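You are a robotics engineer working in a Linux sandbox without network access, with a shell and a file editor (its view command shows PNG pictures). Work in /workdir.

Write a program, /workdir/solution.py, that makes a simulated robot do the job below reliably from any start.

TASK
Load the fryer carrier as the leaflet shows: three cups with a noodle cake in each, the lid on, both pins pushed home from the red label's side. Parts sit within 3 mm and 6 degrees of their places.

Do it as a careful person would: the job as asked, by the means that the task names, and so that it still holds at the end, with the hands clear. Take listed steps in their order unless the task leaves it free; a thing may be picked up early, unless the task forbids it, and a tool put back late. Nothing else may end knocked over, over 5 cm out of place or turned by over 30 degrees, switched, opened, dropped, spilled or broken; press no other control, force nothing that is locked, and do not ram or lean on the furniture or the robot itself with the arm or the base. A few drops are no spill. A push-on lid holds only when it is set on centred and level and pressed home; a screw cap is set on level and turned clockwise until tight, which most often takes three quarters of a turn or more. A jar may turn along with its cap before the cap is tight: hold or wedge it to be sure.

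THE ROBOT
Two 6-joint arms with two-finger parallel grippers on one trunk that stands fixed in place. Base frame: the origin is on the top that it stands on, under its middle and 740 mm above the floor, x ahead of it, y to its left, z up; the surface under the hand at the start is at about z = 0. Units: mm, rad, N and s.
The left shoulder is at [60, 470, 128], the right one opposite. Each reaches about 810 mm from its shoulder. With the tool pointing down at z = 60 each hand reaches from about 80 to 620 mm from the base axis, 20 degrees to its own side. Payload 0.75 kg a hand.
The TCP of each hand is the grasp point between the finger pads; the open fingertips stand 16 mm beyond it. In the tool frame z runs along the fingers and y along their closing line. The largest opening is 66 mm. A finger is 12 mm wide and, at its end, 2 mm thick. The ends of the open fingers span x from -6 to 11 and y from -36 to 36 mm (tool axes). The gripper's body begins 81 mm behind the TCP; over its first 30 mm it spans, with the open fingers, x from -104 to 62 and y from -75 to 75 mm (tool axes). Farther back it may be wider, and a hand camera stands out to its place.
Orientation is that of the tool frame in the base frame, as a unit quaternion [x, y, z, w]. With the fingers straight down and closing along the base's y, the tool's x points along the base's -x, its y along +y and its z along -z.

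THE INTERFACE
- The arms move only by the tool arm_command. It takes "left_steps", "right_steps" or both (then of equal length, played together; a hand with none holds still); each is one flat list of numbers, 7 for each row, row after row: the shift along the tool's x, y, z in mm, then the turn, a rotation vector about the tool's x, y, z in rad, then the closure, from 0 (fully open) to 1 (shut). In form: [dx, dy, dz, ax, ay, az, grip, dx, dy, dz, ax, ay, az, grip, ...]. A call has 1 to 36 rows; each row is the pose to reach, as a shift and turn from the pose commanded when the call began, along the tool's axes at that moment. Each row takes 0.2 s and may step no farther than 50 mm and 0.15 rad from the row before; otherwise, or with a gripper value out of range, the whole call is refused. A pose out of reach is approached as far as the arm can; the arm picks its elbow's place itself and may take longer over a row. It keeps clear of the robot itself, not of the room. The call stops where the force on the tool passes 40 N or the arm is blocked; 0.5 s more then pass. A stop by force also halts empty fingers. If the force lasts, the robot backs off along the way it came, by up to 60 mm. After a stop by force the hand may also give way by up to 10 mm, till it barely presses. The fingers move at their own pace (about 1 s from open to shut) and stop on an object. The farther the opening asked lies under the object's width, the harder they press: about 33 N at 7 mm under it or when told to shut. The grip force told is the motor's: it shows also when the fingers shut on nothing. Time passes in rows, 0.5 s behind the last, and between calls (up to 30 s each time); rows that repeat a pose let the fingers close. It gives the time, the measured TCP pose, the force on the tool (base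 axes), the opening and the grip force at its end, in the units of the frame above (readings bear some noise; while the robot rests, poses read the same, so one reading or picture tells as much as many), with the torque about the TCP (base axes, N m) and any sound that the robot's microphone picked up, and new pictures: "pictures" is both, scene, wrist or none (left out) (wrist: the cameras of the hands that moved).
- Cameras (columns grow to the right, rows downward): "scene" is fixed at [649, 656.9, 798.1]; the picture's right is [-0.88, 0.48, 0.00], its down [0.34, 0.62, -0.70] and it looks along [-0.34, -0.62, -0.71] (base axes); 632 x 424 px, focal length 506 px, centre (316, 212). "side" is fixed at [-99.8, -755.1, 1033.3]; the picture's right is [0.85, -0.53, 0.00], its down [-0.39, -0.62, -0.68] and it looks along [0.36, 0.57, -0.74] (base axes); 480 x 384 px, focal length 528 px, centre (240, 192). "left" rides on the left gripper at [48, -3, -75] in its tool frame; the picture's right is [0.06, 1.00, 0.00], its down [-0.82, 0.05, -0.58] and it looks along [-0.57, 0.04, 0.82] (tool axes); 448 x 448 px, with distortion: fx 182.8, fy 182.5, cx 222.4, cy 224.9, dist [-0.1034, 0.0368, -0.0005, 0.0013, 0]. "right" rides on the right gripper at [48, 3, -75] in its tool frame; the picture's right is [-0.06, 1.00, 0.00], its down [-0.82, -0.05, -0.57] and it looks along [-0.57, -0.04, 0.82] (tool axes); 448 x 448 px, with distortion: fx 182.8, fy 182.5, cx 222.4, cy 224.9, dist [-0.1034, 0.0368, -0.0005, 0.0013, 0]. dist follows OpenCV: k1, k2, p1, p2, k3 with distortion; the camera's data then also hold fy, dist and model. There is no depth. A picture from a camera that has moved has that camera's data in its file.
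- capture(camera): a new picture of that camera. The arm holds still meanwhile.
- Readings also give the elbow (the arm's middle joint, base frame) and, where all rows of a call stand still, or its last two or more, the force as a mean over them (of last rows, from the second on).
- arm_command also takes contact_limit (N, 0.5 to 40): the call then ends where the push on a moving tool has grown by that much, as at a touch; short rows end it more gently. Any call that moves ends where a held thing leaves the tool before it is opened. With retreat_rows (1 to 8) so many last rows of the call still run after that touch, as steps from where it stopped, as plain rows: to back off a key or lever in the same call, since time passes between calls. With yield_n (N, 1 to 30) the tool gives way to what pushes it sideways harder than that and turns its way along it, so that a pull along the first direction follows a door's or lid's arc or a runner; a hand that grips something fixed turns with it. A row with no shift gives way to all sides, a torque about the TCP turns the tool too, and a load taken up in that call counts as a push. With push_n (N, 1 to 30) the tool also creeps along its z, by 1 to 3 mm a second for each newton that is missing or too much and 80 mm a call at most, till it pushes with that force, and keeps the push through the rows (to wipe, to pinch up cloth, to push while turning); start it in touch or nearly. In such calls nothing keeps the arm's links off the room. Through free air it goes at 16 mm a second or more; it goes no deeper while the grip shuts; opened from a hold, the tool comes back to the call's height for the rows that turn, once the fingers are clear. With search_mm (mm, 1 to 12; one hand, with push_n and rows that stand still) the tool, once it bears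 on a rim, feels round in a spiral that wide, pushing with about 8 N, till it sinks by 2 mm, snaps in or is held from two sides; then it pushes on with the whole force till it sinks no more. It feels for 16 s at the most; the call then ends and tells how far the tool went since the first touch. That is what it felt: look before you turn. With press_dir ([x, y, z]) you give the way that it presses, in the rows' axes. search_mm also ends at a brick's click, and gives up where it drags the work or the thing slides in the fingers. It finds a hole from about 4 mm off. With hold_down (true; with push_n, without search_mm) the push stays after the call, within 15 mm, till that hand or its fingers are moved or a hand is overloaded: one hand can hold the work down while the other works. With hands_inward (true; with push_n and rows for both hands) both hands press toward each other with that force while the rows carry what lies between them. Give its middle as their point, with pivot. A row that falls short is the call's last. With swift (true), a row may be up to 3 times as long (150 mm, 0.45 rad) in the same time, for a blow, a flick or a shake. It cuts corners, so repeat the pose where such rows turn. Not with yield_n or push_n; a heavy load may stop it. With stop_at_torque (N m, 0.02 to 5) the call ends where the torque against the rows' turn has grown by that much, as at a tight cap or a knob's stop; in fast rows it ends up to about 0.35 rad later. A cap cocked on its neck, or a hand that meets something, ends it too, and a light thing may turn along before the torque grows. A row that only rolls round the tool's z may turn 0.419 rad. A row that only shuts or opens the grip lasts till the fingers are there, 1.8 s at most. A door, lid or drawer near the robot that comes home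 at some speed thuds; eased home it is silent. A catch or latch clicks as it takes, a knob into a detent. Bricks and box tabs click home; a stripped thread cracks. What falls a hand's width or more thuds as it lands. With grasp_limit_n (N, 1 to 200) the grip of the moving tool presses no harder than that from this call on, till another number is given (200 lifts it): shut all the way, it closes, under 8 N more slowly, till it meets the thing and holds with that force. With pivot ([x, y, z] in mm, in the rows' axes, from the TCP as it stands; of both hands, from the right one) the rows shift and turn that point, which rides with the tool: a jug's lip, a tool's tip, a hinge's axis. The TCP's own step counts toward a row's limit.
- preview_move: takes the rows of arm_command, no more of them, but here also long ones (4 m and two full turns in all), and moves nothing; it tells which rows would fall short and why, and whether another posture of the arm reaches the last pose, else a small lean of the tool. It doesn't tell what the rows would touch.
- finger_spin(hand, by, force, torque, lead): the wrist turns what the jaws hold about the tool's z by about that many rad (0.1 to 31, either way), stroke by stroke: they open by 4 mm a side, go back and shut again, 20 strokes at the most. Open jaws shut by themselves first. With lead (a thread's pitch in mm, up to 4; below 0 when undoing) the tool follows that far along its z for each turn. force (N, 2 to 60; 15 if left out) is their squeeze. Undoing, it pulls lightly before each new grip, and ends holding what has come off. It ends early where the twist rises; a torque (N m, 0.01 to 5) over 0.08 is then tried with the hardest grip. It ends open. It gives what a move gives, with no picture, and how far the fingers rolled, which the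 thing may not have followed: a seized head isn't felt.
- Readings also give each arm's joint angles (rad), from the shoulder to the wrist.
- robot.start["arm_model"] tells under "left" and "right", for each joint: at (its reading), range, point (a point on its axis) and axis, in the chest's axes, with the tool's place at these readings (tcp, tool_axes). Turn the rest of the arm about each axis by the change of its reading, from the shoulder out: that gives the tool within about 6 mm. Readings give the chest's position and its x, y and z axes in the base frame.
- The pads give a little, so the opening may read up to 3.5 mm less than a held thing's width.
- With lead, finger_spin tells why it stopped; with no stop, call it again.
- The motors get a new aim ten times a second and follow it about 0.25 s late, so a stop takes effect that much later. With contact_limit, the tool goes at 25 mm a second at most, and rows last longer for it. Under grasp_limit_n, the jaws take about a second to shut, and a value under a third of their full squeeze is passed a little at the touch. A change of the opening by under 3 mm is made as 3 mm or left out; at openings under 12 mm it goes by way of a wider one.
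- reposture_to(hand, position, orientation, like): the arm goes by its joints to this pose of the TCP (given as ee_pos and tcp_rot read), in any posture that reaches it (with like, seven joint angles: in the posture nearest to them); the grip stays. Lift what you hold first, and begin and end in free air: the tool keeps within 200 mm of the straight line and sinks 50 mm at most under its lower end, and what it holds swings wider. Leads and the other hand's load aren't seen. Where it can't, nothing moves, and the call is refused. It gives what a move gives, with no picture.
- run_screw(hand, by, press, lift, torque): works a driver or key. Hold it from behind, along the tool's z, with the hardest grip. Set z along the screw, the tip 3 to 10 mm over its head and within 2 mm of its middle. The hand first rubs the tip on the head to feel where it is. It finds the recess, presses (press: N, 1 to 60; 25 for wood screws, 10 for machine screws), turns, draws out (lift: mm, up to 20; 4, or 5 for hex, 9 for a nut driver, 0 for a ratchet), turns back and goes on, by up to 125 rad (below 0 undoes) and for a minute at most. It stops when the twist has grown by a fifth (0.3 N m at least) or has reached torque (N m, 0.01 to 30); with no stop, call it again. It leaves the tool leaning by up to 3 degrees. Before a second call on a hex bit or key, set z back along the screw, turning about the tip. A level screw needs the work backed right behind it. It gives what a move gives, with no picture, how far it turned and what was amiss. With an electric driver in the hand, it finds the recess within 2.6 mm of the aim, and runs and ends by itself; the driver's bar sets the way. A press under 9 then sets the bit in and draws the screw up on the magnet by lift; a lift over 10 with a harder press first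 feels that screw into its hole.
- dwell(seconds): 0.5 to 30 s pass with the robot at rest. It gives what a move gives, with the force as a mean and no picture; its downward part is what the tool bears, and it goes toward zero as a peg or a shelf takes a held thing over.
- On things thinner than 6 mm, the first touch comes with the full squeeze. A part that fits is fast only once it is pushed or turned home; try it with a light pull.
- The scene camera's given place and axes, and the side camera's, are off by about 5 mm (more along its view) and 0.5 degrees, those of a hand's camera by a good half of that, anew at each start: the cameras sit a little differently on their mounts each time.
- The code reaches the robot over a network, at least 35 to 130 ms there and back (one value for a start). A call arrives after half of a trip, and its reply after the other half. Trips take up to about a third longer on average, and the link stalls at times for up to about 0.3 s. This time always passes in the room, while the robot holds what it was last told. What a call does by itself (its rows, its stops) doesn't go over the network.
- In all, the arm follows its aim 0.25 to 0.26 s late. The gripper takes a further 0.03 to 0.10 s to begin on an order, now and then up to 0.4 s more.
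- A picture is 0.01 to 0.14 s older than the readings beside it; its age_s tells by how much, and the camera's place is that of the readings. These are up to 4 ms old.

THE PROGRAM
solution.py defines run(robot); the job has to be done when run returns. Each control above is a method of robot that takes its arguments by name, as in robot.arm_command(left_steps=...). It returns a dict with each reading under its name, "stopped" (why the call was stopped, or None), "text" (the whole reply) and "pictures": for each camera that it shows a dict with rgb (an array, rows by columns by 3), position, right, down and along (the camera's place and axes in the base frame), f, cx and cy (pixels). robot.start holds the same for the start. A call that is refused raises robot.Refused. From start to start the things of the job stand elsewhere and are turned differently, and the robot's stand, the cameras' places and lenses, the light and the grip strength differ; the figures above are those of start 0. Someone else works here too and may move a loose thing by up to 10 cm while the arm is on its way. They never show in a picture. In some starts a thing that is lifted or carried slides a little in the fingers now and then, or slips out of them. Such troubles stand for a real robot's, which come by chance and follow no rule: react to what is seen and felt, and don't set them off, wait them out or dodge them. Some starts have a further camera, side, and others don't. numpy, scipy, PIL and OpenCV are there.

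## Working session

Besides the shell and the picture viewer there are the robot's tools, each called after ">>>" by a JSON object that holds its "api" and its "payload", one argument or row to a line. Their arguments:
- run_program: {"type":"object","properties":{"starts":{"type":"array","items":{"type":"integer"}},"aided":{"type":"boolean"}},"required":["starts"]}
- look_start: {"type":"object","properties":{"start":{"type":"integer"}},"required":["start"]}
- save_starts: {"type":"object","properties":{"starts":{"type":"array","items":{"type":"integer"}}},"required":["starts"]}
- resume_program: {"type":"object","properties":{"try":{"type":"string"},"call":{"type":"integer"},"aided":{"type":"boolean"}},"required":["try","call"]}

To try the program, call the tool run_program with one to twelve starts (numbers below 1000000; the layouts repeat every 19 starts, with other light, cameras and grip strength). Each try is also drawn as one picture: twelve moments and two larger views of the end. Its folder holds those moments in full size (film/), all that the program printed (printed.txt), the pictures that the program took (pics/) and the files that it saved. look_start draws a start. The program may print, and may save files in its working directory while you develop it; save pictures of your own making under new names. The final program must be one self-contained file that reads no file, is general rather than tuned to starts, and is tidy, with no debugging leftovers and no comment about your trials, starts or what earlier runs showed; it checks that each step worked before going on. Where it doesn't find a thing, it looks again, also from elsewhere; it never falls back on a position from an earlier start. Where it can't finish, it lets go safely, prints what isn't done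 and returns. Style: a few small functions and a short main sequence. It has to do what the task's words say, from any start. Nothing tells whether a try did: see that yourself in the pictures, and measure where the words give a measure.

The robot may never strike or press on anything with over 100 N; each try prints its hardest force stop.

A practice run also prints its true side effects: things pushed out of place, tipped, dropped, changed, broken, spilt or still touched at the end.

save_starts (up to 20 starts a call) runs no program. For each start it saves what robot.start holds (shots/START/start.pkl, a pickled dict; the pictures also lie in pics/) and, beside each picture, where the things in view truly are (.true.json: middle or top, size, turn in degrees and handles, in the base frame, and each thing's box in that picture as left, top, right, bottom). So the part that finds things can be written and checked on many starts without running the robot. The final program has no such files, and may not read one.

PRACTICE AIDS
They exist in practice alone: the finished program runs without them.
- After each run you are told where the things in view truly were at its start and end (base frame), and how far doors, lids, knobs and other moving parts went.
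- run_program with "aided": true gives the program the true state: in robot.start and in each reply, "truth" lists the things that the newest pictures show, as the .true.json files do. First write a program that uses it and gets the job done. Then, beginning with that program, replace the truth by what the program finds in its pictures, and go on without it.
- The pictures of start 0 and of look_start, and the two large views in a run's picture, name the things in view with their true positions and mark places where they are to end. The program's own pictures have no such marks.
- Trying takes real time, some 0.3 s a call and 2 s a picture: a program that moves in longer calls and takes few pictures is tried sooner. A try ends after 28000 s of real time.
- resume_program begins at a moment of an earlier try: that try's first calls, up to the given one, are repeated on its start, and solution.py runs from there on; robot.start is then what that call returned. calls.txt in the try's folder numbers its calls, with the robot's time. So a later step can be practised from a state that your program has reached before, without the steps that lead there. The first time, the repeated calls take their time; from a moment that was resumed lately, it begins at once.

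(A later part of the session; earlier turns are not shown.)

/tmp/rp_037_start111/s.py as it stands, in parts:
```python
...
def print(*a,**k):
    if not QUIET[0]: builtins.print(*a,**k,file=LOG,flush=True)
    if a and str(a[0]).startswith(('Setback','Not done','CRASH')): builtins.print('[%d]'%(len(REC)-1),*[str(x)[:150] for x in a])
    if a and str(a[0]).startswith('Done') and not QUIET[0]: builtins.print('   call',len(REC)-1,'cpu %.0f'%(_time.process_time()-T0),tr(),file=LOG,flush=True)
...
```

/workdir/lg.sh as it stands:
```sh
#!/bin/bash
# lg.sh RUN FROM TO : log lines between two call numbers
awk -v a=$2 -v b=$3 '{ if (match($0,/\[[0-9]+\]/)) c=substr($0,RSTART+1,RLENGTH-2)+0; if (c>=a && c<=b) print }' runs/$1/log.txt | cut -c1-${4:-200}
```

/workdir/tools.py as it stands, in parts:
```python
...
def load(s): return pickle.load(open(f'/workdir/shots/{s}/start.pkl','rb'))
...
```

```bash
cd /workdir && ./lg.sh 037_start101 283 300 220; python3 - <<'E'
import pickle
R=pickle.load(open('runs/037_start101/rec.pkl','rb'))
for k in range(287,293):
    n,a,r=R[k]
    print(k,n,{x:(y if not isinstance(y,list) else (len(y)//7,y[-1])) for x,y in a.items()},r.get('stopped'),r.get('time_s'),r.get('left_finger_gap'),r.get('right_finger_gap'),r.get('left_finger_force'),r.get('right_finger_force'))
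E
grep -h "fingers \[" runs/03[7]*/log.txt runs/028*/log.txt | grep " 41 " | head -30
```

```text
  fit 338 [283] obse cake 0.78 len 205 moved [0.  2.8 1.1] [ 1.2 -1.5  0.4] at [ 197.5 -104.3    5.1]
  fit 339 [285] obse cake 0.77 len 291 moved [1.1 2.6 1.4] [ 1.  -0.9 -0. ] at [ 198.5 -104.     5.4]
  settle True 1 [ 0.6 -0.3  0.1] [-0.  -0.2  0.1]
  lower [288] True 2 [ 0.5 -0.3 -0.5] [ 0.  -0.2  0. ] [1.4, -3.2, 4.4]
  settle True 0 [ 0.5 -0.3 -0.5] [ 0.  -0.2  0. ]
   [289] ['stopped in row 4 (left hand): the held thing left the tool; the commanded pose is now the measured one']
   [290] ['stopped in row 3 (left hand): the held thing left the tool; the commanded pose is now the measured one']
  fingers [290] left 41 36.5 10.6
Setback: the cake was missed
PICK [295] cake left cost 4.2 [ 196.6 -102.8   40.6] pitch 0.62 [ 1.3  0.6  1.5 -0.   0.4  0.1]
  fit 340 [298] obse cake 0.77 len 201 moved [-1.6  1.4  0.6] [ 1.4 -0.7 -1.1] at [ 195.9 -105.     4.6]
  fit 341 [300] obse cake 0.76 len 287 moved [-0.2  0.8  0.6] [ 1.1 -0.9 -0.1] at [ 197.2 -105.5    4.6]
  settle True 1 [ 0.  -0.2 -0.4] [-0.   0.1 -0.2]
287 arm_command {'left_steps': (5, 0.0)} None 587.6 66.1 66.1 0.1 0.0
288 arm_command {'left_steps': (3, 0.0)} None 588.9 66.1 66.1 0.1 0.0
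289 arm_command {'left_steps': (4, 0.3787878787878788), 'grasp_limit_n': 4} stopped in row 4 (left hand): the held thing left the tool; the commanded pose is now the measured one 592.6 42.7 66.1 2.1 0.0
290 arm_command {'left_steps': (3, 0.3787878787878788)} stopped in row 3 (left hand): the held thing left the tool; the commanded pose is now the measured one 593.6 36.5 66.1 10.6 0.0
291 arm_command {'left_steps': (4, 0.21969696969696972), 'grasp_limit_n': 200} None 595.2 51.3 66.1 0.1 0.1
292 arm_command {'left_steps': (13, 0.21969696969696972)} None 598.4 51.3 66.1 0.0 0.1
  fingers [290] left 41 36.5 10.6
```

```bash
cd /workdir && python3 - <<'E'
import pickle,glob
import numpy as np
for d in sorted(glob.glob('runs/037*'))+sorted(glob.glob('runs/028*')):
    R=pickle.load(open(d+'/rec.pkl','rb'))
    for k,(n,a,r) in enumerate(R):
        if n=='arm_command' and a.get('grasp_limit_n')==4:
            s='left' if 'left_steps' in a else 'right'
            print(d[5:],k,s,round(66*(1-a[s+'_steps'][-1]),1),(r['stopped'] or '')[:60],[ (R[j][2].get(s+'_finger_gap'),R[j][2].get(s+'_finger_force')) for j in range(k-1,k+6) if R[j][0]=='arm_command'])
E
```

```text
037_start101 289 left 41.0 stopped in row 4 (left hand): the held thing left the tool;  [(66.1, 0.1), (42.7, 2.1), (36.5, 10.6), (51.3, 0.1), (51.3, 0.0), (66.1, 0.1)]
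037_start101 304 left 41.0 stopped in row 4 (left hand): the held thing left the tool;  [(66.1, 0.1), (41.6, 1.9), (41.6, 0.9), (41.4, 1.4), (41.4, 1.4), (66.1, 0.1)]
037_start101 379 left 41.0 stopped in row 4 (left hand): the held thing left the tool;  [(66.1, 0.1), (43.6, 2.2), (41.4, 2.0), (41.2, 1.5), (41.2, 1.9), (41.2, 2.0)]
037_start101 410 right 41.0 stopped in row 4 (right hand): the held thing left the tool; [(66.1, 0.1), (41.8, 0.7), (40.1, 17.9), (41.8, 1.6), (41.8, 1.7), (41.6, 1.5)]
037_start101 435 right 41.0 stopped in row 4 (right hand): the held thing left the tool; [(65.5, 0.1), (42.7, 3.3), (41.6, 1.0), (41.6, 1.5), (41.6, 1.5), (41.6, 1.7)]
037_start102 197 right 41.0 stopped in row 4 (right hand): the held thing left the tool; [(66.1, 0.0), (41.2, 1.3), (41.2, 1.5), (41.2, 0.6), (41.2, 1.4), (41.2, 0.9)]
037_start102 272 right 41.0 stopped in row 4 (right hand): the held thing left the tool; [(66.1, 0.0), (40.9, 1.0), (41.2, 0.7), (41.2, 0.9), (41.2, 1.1), (41.2, 0.7)]
037_start102 300 right 41.0 stopped in row 4 (right hand): the held thing left the tool; [(66.1, 0.0), (41.2, 1.3), (41.2, 1.0), (41.2, 1.1), (41.2, 1.9), (41.2, 1.5)]
037_start102 331 right 41.0 stopped in row 4 (right hand): the held thing left the tool; [(66.1, 0.1), (40.9, 1.3), (40.9, 1.6), (40.9, 1.3), (40.9, 1.0), (40.9, 1.9)]
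037_start102 355 left 41.0 stopped in row 4 (left hand): the held thing left the tool;  [(66.1, 0.0), (41.2, 1.3), (40.9, 1.0), (40.9, 1.3), (40.9, 0.7), (40.9, 1.4)]
037_start109 278 right 41.0 stopped in row 4 (right hand): the held thing left the tool; [(66.1, 0.1), (41.5, 2.8), (41.5, 2.3), (41.5, 2.0), (41.5, 1.7), (41.5, 2.0)]
037_start109 353 right 41.0 stopped in row 4 (right hand): the held thing left the tool; [(66.1, 0.0), (41.2, 1.2), (41.2, 1.5), (41.2, 0.7), (41.2, 1.1), (41.2, 0.9)]
037_start109 382 right 41.0 stopped in row 4 (right hand): the held thing left the tool; [(66.1, 0.0), (41.8, 1.4), (41.5, 1.9), (41.5, 1.8), (41.5, 1.5), (41.5, 1.4)]
037_start109 408 right 41.0 stopped in row 4 (right hand): the held thing left the tool; [(66.1, 0.1), (41.2, 1.4), (41.2, 1.6), (41.2, 1.3), (41.2, 1.0), (41.2, 1.0)]
037_start109 431 left 41.0 stopped in row 4 (left hand): the held thing left the tool;  [(66.1, 0.2), (41.2, 0.9), (41.2, 1.8), (41.2, 1.2), (41.2, 1.1), (41.2, 1.2)]
037_start109 461 left 46.0  [(66.1, 0.1), (45.2, 0.1), (45.2, 0.0), (66.1, 0.0), (66.1, 0.1), (66.1, 0.1)]
037_start110 466 right 41.0  [(66.1, 0.1), (41.6, 1.7), (41.8, 0.6), (41.8, 0.8), (41.8, 1.3), (65.7, 0.1)]
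037_start110 539 right 41.0 stopped in row 4 (right hand): the held thing left the tool; [(65.7, 0.1), (41.0, 0.1), (41.2, 0.8), (41.2, 0.8), (41.2, 0.7), (41.2, 1.0)]
037_start110 568 right 41.0 stopped in row 4 (right hand): the held thing left the tool; [(66.1, 0.1), (41.4, 1.2), (41.4, 1.5), (41.4, 1.4), (41.4, 1.2), (41.4, 1.7)]
037_start110 593 right 41.0 stopped in row 4 (right hand): the held thing left the tool; [(66.1, 0.1), (41.8, 1.9), (41.6, 1.5), (41.4, 1.3), (41.4, 1.5), (41.4, 1.3)]
037_start110 615 left 41.0 stopped in row 4 (left hand): the held thing left the tool;  [(66.1, 0.1), (41.2, 1.0), (41.2, 1.4), (41.2, 1.0), (41.2, 0.8), (41.2, 1.3)]
037_start110 644 left 46.0  [(66.1, 0.1), (45.5, 0.0), (45.5, 0.0), (65.5, 0.0), (65.5, 0.1), (65.5, 0.1)]
037_start111 290 right 41.0 stopped in row 4 (right hand): the held thing left the tool; [(65.9, 0.0), (40.6, 0.4), (40.8, 0.5), (40.8, 1.2), (40.8, 0.6), (40.8, 0.6)]
037_start111 365 right 41.0 stopped in row 4 (right hand): the held thing left the tool; [(65.8, 0.0), (41.3, 1.2), (41.1, 0.4), (41.1, 0.9), (41.1, 0.9), (41.1, 0.2)]
037_start111 395 right 41.0 stopped in row 4 (right hand): the held thing left the tool; [(65.9, 0.1), (39.8, 2.4), (39.8, 2.1), (39.8, 2.4), (39.8, 1.8), (39.8, 2.5)]
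037_start111 427 left 41.0 stopped in row 4 (left hand): the held thing left the tool;  [(65.9, 0.0), (40.6, 0.6), (40.8, 0.7), (40.8, 1.3), (40.8, 1.2), (40.8, 0.8)]
037_start112 272 right 41.0 stopped in row 4 (right hand): the held thing left the tool; [(65.9, 0.0), (41.6, 1.3), (41.0, 1.3), (41.0, 1.3), (41.0, 1.9), (41.0, 1.5)]
037_start112 349 right 41.0 stopped in row 4 (right hand): the held thing left the tool; [(65.9, 0.1), (41.3, 1.7), (41.3, 1.6), (41.3, 1.6), (41.3, 1.4), (41.3, 1.4)]
037_start112 386 left 41.0 stopped in row 4 (left hand): the held thing left the tool;  [(65.9, 0.0), (41.0, 0.4), (41.0, 1.2), (41.0, 0.5), (41.0, 1.2), (41.0, 0.8)]
037_start112 419 right 41.0 stopped in row 4 (right hand): the held thing left the tool; [(65.9, 0.1), (41.3, 1.7), (41.3, 2.2), (41.3, 2.5), (41.3, 1.8), (41.3, 1.3)]
037_start112 441 left 41.0 stopped in row 4 (left hand): the held thing left the tool;  [(65.9, 0.1), (41.3, 2.0), (41.3, 1.8), (41.3, 2.1), (41.3, 2.1), (41.3, 1.7)]
037_start113 245 right 41.0 stopped in row 4 (right hand): the held thing left the tool; [(65.9, 0.2), (41.2, 2.0), (41.2, 1.5), (40.9, 1.6), (40.9, 1.4), (40.9, 1.1)]
037_start113 320 right 41.0 stopped in row 4 (right hand): the held thing left the tool; [(65.9, 0.0), (41.4, 0.8), (41.4, 0.9), (41.4, 0.7), (41.4, 1.3), (41.4, 1.1)]
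037_start113 350 right 41.0  [(65.9, 0.1), (39.1, 23.7), (41.4, 0.9), (41.4, 1.5)]
037_start113 379 right 41.0 stopped in row 4 (right hand): the held thing left the tool; [(65.9, 0.0), (41.4, 1.5), (41.4, 2.5), (41.4, 1.7), (41.4, 1.1), (41.4, 2.0)]
037_start97 261 right 41.0 stopped in row 4 (right hand): the held thing left the tool; [(65.9, 0.2), (41.2, 1.1), (41.2, 1.1), (41.2, 1.2), (41.2, 0.8), (41.2, 1.5)]
037_start97 337 right 41.0 stopped in row 4 (right hand): the held thing left the tool; [(65.9, 0.1), (41.2, 0.7), (41.4, 1.2), (41.4, 0.6), (41.4, 1.0), (41.4, 1.0)]
037_start97 360 left 41.0 stopped in row 4 (left hand): the held thing left the tool;  [(65.7, 0.1), (41.4, 0.4), (41.0, 1.3), (41.0, 1.0), (41.0, 1.1), (41.0, 0.6)]
037_start97 391 right 41.0 stopped in row 4 (right hand): the held thing left the tool; [(65.9, 0.1), (41.0, 0.8), (41.2, 0.4), (41.2, 0.9), (41.2, 0.6), (41.2, 0.0)]
037_start97 414 left 41.0 stopped in row 4 (left hand): the held thing left the tool;  [(65.9, 0.0), (40.7, 1.1), (40.7, 1.1), (40.7, 1.2), (40.7, 1.0), (40.7, 0.9)]
037_start97 448 right 41.0 stopped in row 4 (right hand): the held thing left the tool; [(65.9, 0.0), (40.9, 2.2), (41.0, 1.7), (40.9, 1.7), (40.9, 1.1), (40.9, 1.4)]
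028_start90 304 right 42.0 stopped in row 4 (right hand): the held thing left the tool; [(66.0, 0.3), (42.0, 1.5), (42.0, 1.5), (42.0, 1.1), (42.0, 1.2), (66.0, 0.1)]
028_start90 377 right 42.0 stopped in row 4 (right hand): the held thing left the tool; [(66.0, 0.1), (42.2, 1.6), (42.2, 1.2), (42.2, 1.6), (42.2, 1.1)]
028_start90 404 right 42.0 stopped in row 4 (right hand): the held thing left the tool; [(66.0, 0.2), (42.2, 0.4), (42.4, 0.1), (41.6, 0.1)]
028_start90 431 right 42.0 stopped in row 4 (right hand): the held thing left the tool; [(66.0, 1.5), (40.6, 3.6), (40.2, 2.6), (40.2, 2.5), (40.2, 2.3), (40.2, 2.3)]
028_start91 264 right 42.0 stopped in row 4 (right hand): the held thing left the tool; [(66.0, 0.1), (40.4, 2.9), (40.4, 2.9), (40.4, 3.3), (40.4, 2.8), (66.0, 0.0)]
028_start91 337 right 42.0 stopped in row 4 (right hand): the held thing left the tool; [(66.0, 0.0), (40.4, 2.9), (40.4, 2.5), (40.4, 2.7), (40.4, 2.9), (40.4, 2.5)]
028_start91 374 right 42.0 stopped in row 4 (right hand): the held thing left the tool; [(66.0, 0.1), (40.4, 2.5), (55.2, 0.0), (55.2, 0.1), (66.0, 0.0)]
028_start91 438 right 42.0 stopped in row 4 (right hand): the held thing left the tool; [(66.0, 0.2), (42.4, 1.8), (57.2, 0.1), (57.2, 0.1), (66.0, 0.2)]
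028_start92 254 right 42.0 stopped in row 4 (right hand): the held thing left the tool; [(65.9, 0.1), (42.2, 0.7), (42.4, 1.4), (42.4, 0.6), (42.4, 1.4), (65.9, 0.1)]
028_start92 328 left 42.0  [(65.9, 0.2), (42.2, 2.0), (41.6, 1.2), (41.6, 0.4)]
028_start92 366 left 42.0  [(65.7, 0.1), (42.2, 0.6), (42.2, 1.1), (42.2, 0.3)]
028_start93 249 right 42.0 stopped in row 4 (right hand): the held thing left the tool; [(66.0, 0.1), (41.6, 0.2), (42.4, 1.7), (42.4, 1.5), (42.4, 2.0), (66.0, 0.2)]
028_start95 193 right 42.0 stopped in row 4 (right hand): the held thing left the tool; [(66.0, 0.1), (41.8, 1.0), (41.8, 1.0), (41.8, 1.0), (41.8, 1.0), (66.0, 0.2)]
028_start96 233 right 42.0 stopped in row 4 (right hand): the held thing left the tool; [(66.0, 0.0), (42.4, 1.2), (41.6, 0.8), (41.6, 1.5), (41.6, 0.7), (65.6, 0.1)]
028_start96 332 right 42.0  [(65.6, 0.2), (42.4, 1.5), (42.0, 1.3), (42.0, 1.2)]
028_start96 367 right 42.0 stopped in row 3 (right hand): the held thing left the tool; [(66.0, 0.1), (41.6, 0.6), (56.8, 0.0), (56.8, 0.0), (65.6, 0.0)]
028_start96 403 right 42.0 stopped in row 4 (right hand): the held thing left the tool; [(65.6, 0.2), (41.6, 1.1), (41.6, 1.1), (41.6, 1.7), (41.6, 1.4), (41.6, 1.1)]
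```

```bash
cd /workdir && cat gx.py; echo ------; cat gy.py; echo ------; for r in 033 034 035 036; do echo == $r; cut -c1-200 runs/${r}_start86/printed.txt | head -24; done
```

```text
def cycles(robot,frm,ask,limit,n):
    def g(o,n=1,**k): return robot.arm_command(right_steps=[0,0,0,0,0,0,1-o/66]*n,**k)
    for _ in range(n):
        g(frm,2,grasp_limit_n=200); a=g(ask,4,grasp_limit_n=limit); b=g(a['right_finger_gap'],4)
        print('%.1f%s%+.1f/%.1f%s'%(a['right_finger_gap'],'!'*bool(a['stopped']),b['right_finger_gap']-a['right_finger_gap'],b['right_finger_force'],'!'*bool(b['stopped'])),end=' ')
------
import numpy as np
from scipy.spatial.transform import Rotation
def lifts(robot,asks):
    R=Rotation.from_quat(robot.start['right_tcp_rot']).as_matrix()
    def g(o,rows,**k):
        r=robot.arm_command(right_steps=[float(x) for p in rows for x in (*(R.T@p),0,0,0,1-o/66)],**k)
        return r,'%.1f/%.1f%s'%(r['right_finger_gap'],r['right_finger_force'],'!' if r['stopped'] else '')
    def t():
        r=robot.capture(camera='right'); return [(*map(int,t['centre']),t['tilt']) for t in r['truth'] if 'noodle' in t['name'] and t['centre'][0]<280][0]
    Z=[(0,0,0)]; p0=np.array(robot.start['right_ee_pos']); c0=np.array(t()[:3])
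    for ask in asks:
        _,a=g(ask,Z*4,grasp_limit_n=4); _,a2=g(ask,Z*3); r,b=g(ask,[(0,0,z) for z in (8,16,24,32,32)]); c=t()
        r,d=g(ask,[(0,y,0) for y in (5,15,15,0,-15,-15,0,15,15,0,-15,-15,0,15,15,0,0)]); c2=t(); print(ask,a,a2,b,(c[:3]-c0-r['right_ee_pos']+p0).round(),c[3],d,c2[2]-c[2])
        o=ask if c2[2]>30 else 66; g(o,Z*2)
        for _ in range(3):
            e=p0-r['right_ee_pos']+(0,0,.5); r,_=g(o,[e*s for s in (.3,.6,.8,.9)])
        r,_=g(66,Z*2,grasp_limit_n=200); p=p0+t()[:3]-c0
        for _ in range(3):
            e=p-r['right_ee_pos']; r,_=g(66,[e])
------
== 033
[['small noodle cake', [246.0, -173.0, 22.0], [46.0, 46.0, 36.0], -97.0, 0, [4.0, 40.0]]]
46:46.1/0.0 43:42.4/0.8! 43:42.4/0.9 [['small noodle cake', [246.0, -173.0, 22.0], [46.0, 46.0, 36.0], -97.0, 0, [4.0, 40.0]]]
40:40.2/2.8! 40:40.2/2.0 [['small noodle cake', [246.0, -173.0, 22.0], [46.0, 46.0, 36.0], -96.0, 0, [4.0, 40.0]]]
37:37.1/1.9! 37:37.0/1.6 [['small noodle cake', [246.0, -173.0, 22.0], [46.0, 46.0, 36.0], -96.0, 0, [4.0, 40.0]]]
34:34.1/4.6! 34:34.1/3.7 [['small noodle cake', [245.0, -173.0, 22.0], [46.0, 46.0, 36.0], -95.0, 0, [4.0, 40.0]]]
31:31.8/6.5 31:31.8/6.9 [['small noodle cake', [246.0, -173.0, 22.0], [46.0, 46.0, 36.0], -95.0, 0, [4.0, 40.0]]]
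[['small noodle cake', [246.0, -173.0, 22.0], [46.0, 46.0, 36.0], -95.0, 0, [4.0, 40.0]]]
46:45.9/0.1 46:45.9/0.0 43:42.9/0.0 43:42.9/0.0 40:40.2/0.6 40:40.0/0.1 37:36.5/1.7! 37:36.5/1.6 [['small noodle cake', [244.0, -174.0, 22.0], [46.0, 46.0, 36.0], -101.0, 0, [4.0, 40.0]]]
== 034
41.4+0.0/1.7 39.7!+0.0/2.6 41.1!+0.0/1.4 41.4!-0.1/1.3 40.6!+0.0/1.1 41.0!+0.0/0.6 41.3+0.0/0.7 40.0!+0.0/1.4 41.3+0.0/1.2 40.6!+0.0/1.3 41.1!+0.0/1.6 41.3!-0.2/1.1 40.0!+0.0/1.1 41.3+0.0/0.9 40.0!+0.
== 035
41.6!+0.3/1.8 41.4!+0.0/0.7 41.0!+0.0/0.7 41.1!+0.0/0.3 41.0!+0.0/1.0 41.4!-0.1/0.8 41.0!+0.0/0.8 40.8!+0.0/1.3 41.4!-0.1/1.2 40.8!+0.0/0.9 41.1!+0.0/1.1 41.4!+0.4/9.6 40.6!+0.0/1.1 41.0!+0.0/1.0 41.3
== 036
41 41.4/0.9! 41.1/0.3 41.0/1.1 [ 1. -4. -2.] 1 41.0/1.0 4
41 41.3/0.4 41.3/0.5 41.3/0.9 [-1. -5. -3.] 1 41.3/0.5 4
41 41.3/0.1! 41.0/1.2 41.0/0.6 [-0. -4. -4.] 1 41.0/1.1 5
41 41.3/0.9 41.3/0.8 41.3/1.4 [-3. -6. -2.] 2 41.3/0.9 3
41 41.8/0.0! 41.3/0.5 41.3/1.2 [-0. -4. -2.] 1 41.3/0.7 4
41 41.9/1.0! 41.3/1.3 41.3/0.6 [-1. -6. -4.] 1 41.3/1.1 4
41 40.2/0.3! 40.2/0.8 40.2/0.8 [ 1. -3. -3.] 1 40.2/0.9 4
41 42.1/0.8! 41.0/1.1 41.0/0.9 [-4. -6. -5.] 1 41.0/0.8 5
41 41.1/0.8! 41.1/0.7 41.1/0.4 [-2. -3. -4.] 0 41.1/0.4 5
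41 41.0/1.2! 41.0/1.2 40.8/0.6 [-1. -5. -5.] 1 40.8/1.0 5
42 41.9/0.8! 41.9/0.6 41.9/1.1 [-1. -4. -1.] 1 41.9/0.2 3
42 40.2/1.0 40.2/0.7 40.2/0.9 [ 0. -2. -2.] 1 40.2/1.5 5
42 43.2/0.0 42.4/0.5 42.4/0.6 [-3. -6. -4.] 2 42.4/0.2 4
42 40.3/2.1! 43.0/0.3 42.4/0.6 [ 1. -1. -1.] 1 42.4/0.3 4
43 42.2/0.7 42.2/0.6 42.2/0.9 [-3. -5. -7.] 1 42.2/0.8 6
43 42.7/0.1 42.7/0.1 42.9/0.7 [-1. -4. -3.] 1 42.9/0.9 4
43 43.8/0.1 43.8/0.0 43.8/0.0 [  1.  -2. -25.] 0 43.8/0.0 0
```

```bash
cd /workdir && cat runs/034_start86/printed.txt | head -5; echo; cat runs/035_start86/printed.txt | head -5; ls runs/036_start86
```

```text
41.4+0.0/1.7 39.7!+0.0/2.6 41.1!+0.0/1.4 41.4!-0.1/1.3 40.6!+0.0/1.1 41.0!+0.0/0.6 41.3+0.0/0.7 40.0!+0.0/1.4 41.3+0.0/1.2 40.6!+0.0/1.3 41.1!+0.0/1.6 41.3!-0.2/1.1 40.0!+0.0/1.1 41.3+0.0/0.9 40.0!+0.0/1.5 41.3+0.0/1.1 40.6!+0.0/1.2 41.0!+0.0/1.2 41.3+0.0/1.2 39.8!+0.0/1.4 41.3+0.0/1.2 40.5!+0.0/1.1 40.8!+0.0/0.9 41.1!+0.0/0.5 40.2!-0.2/1.4 36.8!-1.3/1.1! 41.0+0.0/0.0 41.0+0.0/0.0 41.0+0.0/0.2 41.0+0.0/0.0 41.0+0.0/0.0 41.0+0.0/0.0 41.0+0.0/0.0 41.0+0.0/0.1 41.0+0.0/0.1 41.0+0.0/0.1 41.0+0.0/0.1 41.0+0.0/0.0 41.0+0.0/0.0 41.0+0.0/0.0 
41.6!+0.3/1.8 41.4!+0.0/0.7 41.0!+0.0/0.7 41.1!+0.0/0.3 41.0!+0.0/1.0 41.4!-0.1/0.8 41.0!+0.0/0.8 40.8!+0.0/1.3 41.4!-0.1/1.2 40.8!+0.0/0.9 41.1!+0.0/1.1 41.4!+0.4/9.6 40.6!+0.0/1.1 41.0!+0.0/1.0 41.3!-0.3/1.0 41.3+0.0/1.4 41.0!-0.2/1.0 41.1!+0.0/1.1 41.3!-0.3/0.9 41.3+0.0/1.3 41.1!-0.1/1.2 41.3+0.0/1.1 41.0!-0.2/1.0 41.1!+0.0/1.0 41.1!-0.1/0.9 41.3+0.0/0.8 40.6!-0.1/1.1 41.0!+0.0/0.3 41.0!+0.3/1.0 40.6!+0.0/1.3 40.3!+0.0/0.6 41.1!-0.1/1.7 39.0!+0.4/2.5! 41.1!-0.1/0.7 41.1!+0.0/1.1 41.0!-0.2/1.1 41.1!+0.0/1.3 40.8!+0.0/1.2 41.1!+0.0/0.6 40.8!+0.0/0.7 calls.txt
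film
film.png
pics
printed.txt
solution.py
```

```bash
cd /workdir && grep -H " meas " runs/02[4-8]*/log.txt runs/037*/log.txt | awk '{ if ($9<62) print }' | cut -c1-190 | awk 'NR%1==0' | head -70
```

```text
runs/037_start102/log.txt:  fit 174 [209] meas cake 0.41 len 60 moved [-8.7 -8.2 50.2] [-14.    9.2  -0.2] at [317.5  11.8 180.6]
runs/037_start102/log.txt:  fit 309 [423] meas pin 0.05 len 61 moved [-0.   0.  -0.4] [-0.   0.  -0.3] at [158.2  -0.7  38. ]
runs/037_start102/log.txt:  fit 310 [423] meas pin 0.04 len 53 moved [ 0.6 -0.1 -0.5] [-0.   0.5 -0.2] at [158.8  -0.8  37.9]
runs/037_start102/log.txt:  fit 331 [483] meas pin 0.80 len 41 moved [-0.  -0.   0.6] [ 0.   0.2 -0. ] at [259.6 -25.7  67.2]
runs/037_start109/log.txt:  fit 590 [584] meas pin 0.80 len 39 moved [ 0.1 -0.   1. ] [-0.   0.2  0. ] at [254.3 -37.4  67.7]
runs/037_start109/log.txt:  fit 625 [659] meas pin 0.79 len 32 moved [ 0.  -0.   1.2] [0.  0.8 0. ] at [259.5 185.5  69.1]
runs/037_start110/log.txt:  fit 603 [696] meas pin 0.63 len 51 moved [-1.8  0.  46. ] [-1.  47.5  0.9] at [187.7   0.5  84.5]
runs/037_start110/log.txt:  fit 654 [827] meas pin 0.72 len 48 moved [-0.1 -0.  -0.5] [-0.  -0.4  0. ] at [256.  216.9  66.6]
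runs/037_start111/log.txt:  fit 480 [605] meas pin 0.00 len 0 moved [0. 0. 0.] [-0.  0.  0.] at [79.9  5.9 66.2]
runs/037_start112/log.txt:  fit 429 [507] meas pin 0.18 len 57 moved [ 1.8 -0.   2. ] [ 0.  -2.8  0. ] at [160.6  -0.6  39.4]
runs/037_start112/log.txt:  fit 460 [611] meas pin 0.75 len 48 moved [-0.4 -0.   0.5] [-0.2  3.6 -0. ] at [276.9  -7.2  67.5]
runs/037_start112/log.txt:  fit 491 [688] meas pin 0.72 len 29 moved [0.2 0.  0.5] [ 0.   0.5 -0. ] at [263.2 219.8  68.6]
runs/037_start112/log.txt:  fit 492 [692] meas pin 0.65 len 48 moved [-0.   0.   0.3] [ 0.2  0.  -0.4] at [275.1 218.9  67.6]
runs/037_start112/log.txt:  fit 493 [692] meas pin 0.65 len 46 moved [-1.6 -0.1  0.2] [ 0.3 -0.9 -0.3] at [273.5 218.8  67.5]
runs/037_start112/log.txt:  fit 508 [741] meas pin 0.00 len 0 moved [0. 0. 0.] [ 0.  0. -0.] at [262.4 219.3  66.9]
runs/037_start97/log.txt:  fit 417 [542] meas pin 0.60 len 61 moved [-0.3  0.2  6.3] [-0.1  0.1  0.2] at [392.7 244.2 162. ]
```

```bash
cd /workdir && ./lg.sh 037_start112 676 700 200
```

```text
  fingers [676] right 0 0.0 0.0
  settle True 1 [-1.7 -0.6 -0.9] [-0.3  0.2  0.4]
  lower [680] True 2 [-0.6  0.3  1. ] [ 0.3  0.4 -0.3] [2.1, 2.9, 6.1]
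  fit 485 [684] meas pin 0.61 len 187 moved [ 0.1 -0.  -0.1] [ 0.   1.2 -0.8] at [261.9 219.3 155.9]
  fit 486 [684] meas pin 0.62 len 187 moved [-1.2 -0.1 -0.5] [-0.1  2.1 -0.9] at [260.5 219.1 155.6]
  load [684] pin  [0.1 0.  0. ] [ 0.6 -1.1  0.5]
  fit 487 [687] meas pin 0.60 len 134 moved [-0.1 -0.1  0.1] [ 0.  -0.  -0.7] at [262.8 220.   68.2]
  fit 488 [687] meas pin 0.60 len 135 moved [-1.  -0.1 -0.2] [ 0.   0.4 -0.7] at [261.9 219.9  67.9]
  load [687] pin  [-0.1  0.  -0. ] [0.5 0.  0.5]
  fit 489 [687] obse carrier 0.68 len 429 moved [-1.7 -0.3 -0.1] [0.  0.1 0.4] at [331.1 110.6  -0.1]
  fit 490 [688] obse carrier 0.71 len 545 moved [ 0.1 -2.6 -0.2] [-0.3 -0.   0.1] at [331.4 108.   -0.2]
  fit 491 [688] meas pin 0.72 len 29 moved [0.2 0.  0.5] [ 0.   0.5 -0. ] at [263.2 219.8  68.6]
  across [688] z,slope 68.5 1.0 -> 68.4 1.0 [(68.0, 179)]
  settle True 1 [-0.  -0.  -0.9] [ 0.2 -0.4  0.1]
  fit 492 [692] meas pin 0.65 len 48 moved [-0.   0.   0.3] [ 0.2  0.  -0.4] at [275.1 218.9  67.6]
  fit 493 [692] meas pin 0.65 len 46 moved [-1.6 -0.1  0.2] [ 0.3 -0.9 -0.3] at [273.5 218.8  67.5]
  settle True 1 [-0.4  0.3 -1.9] [ 0.7  0.2 -0.2]
Setback: the pin has slipped
```

```bash
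cd /workdir && python3 - <<'E'
import cv2,numpy as np
a=[cv2.imread('runs/037_start112/ov/%d.jpg'%k) for k in (487,492)]
cv2.imwrite('v/r.png',np.hstack([x[100:700,100:800] for x in a]))
E
```

```text
(no output)
```

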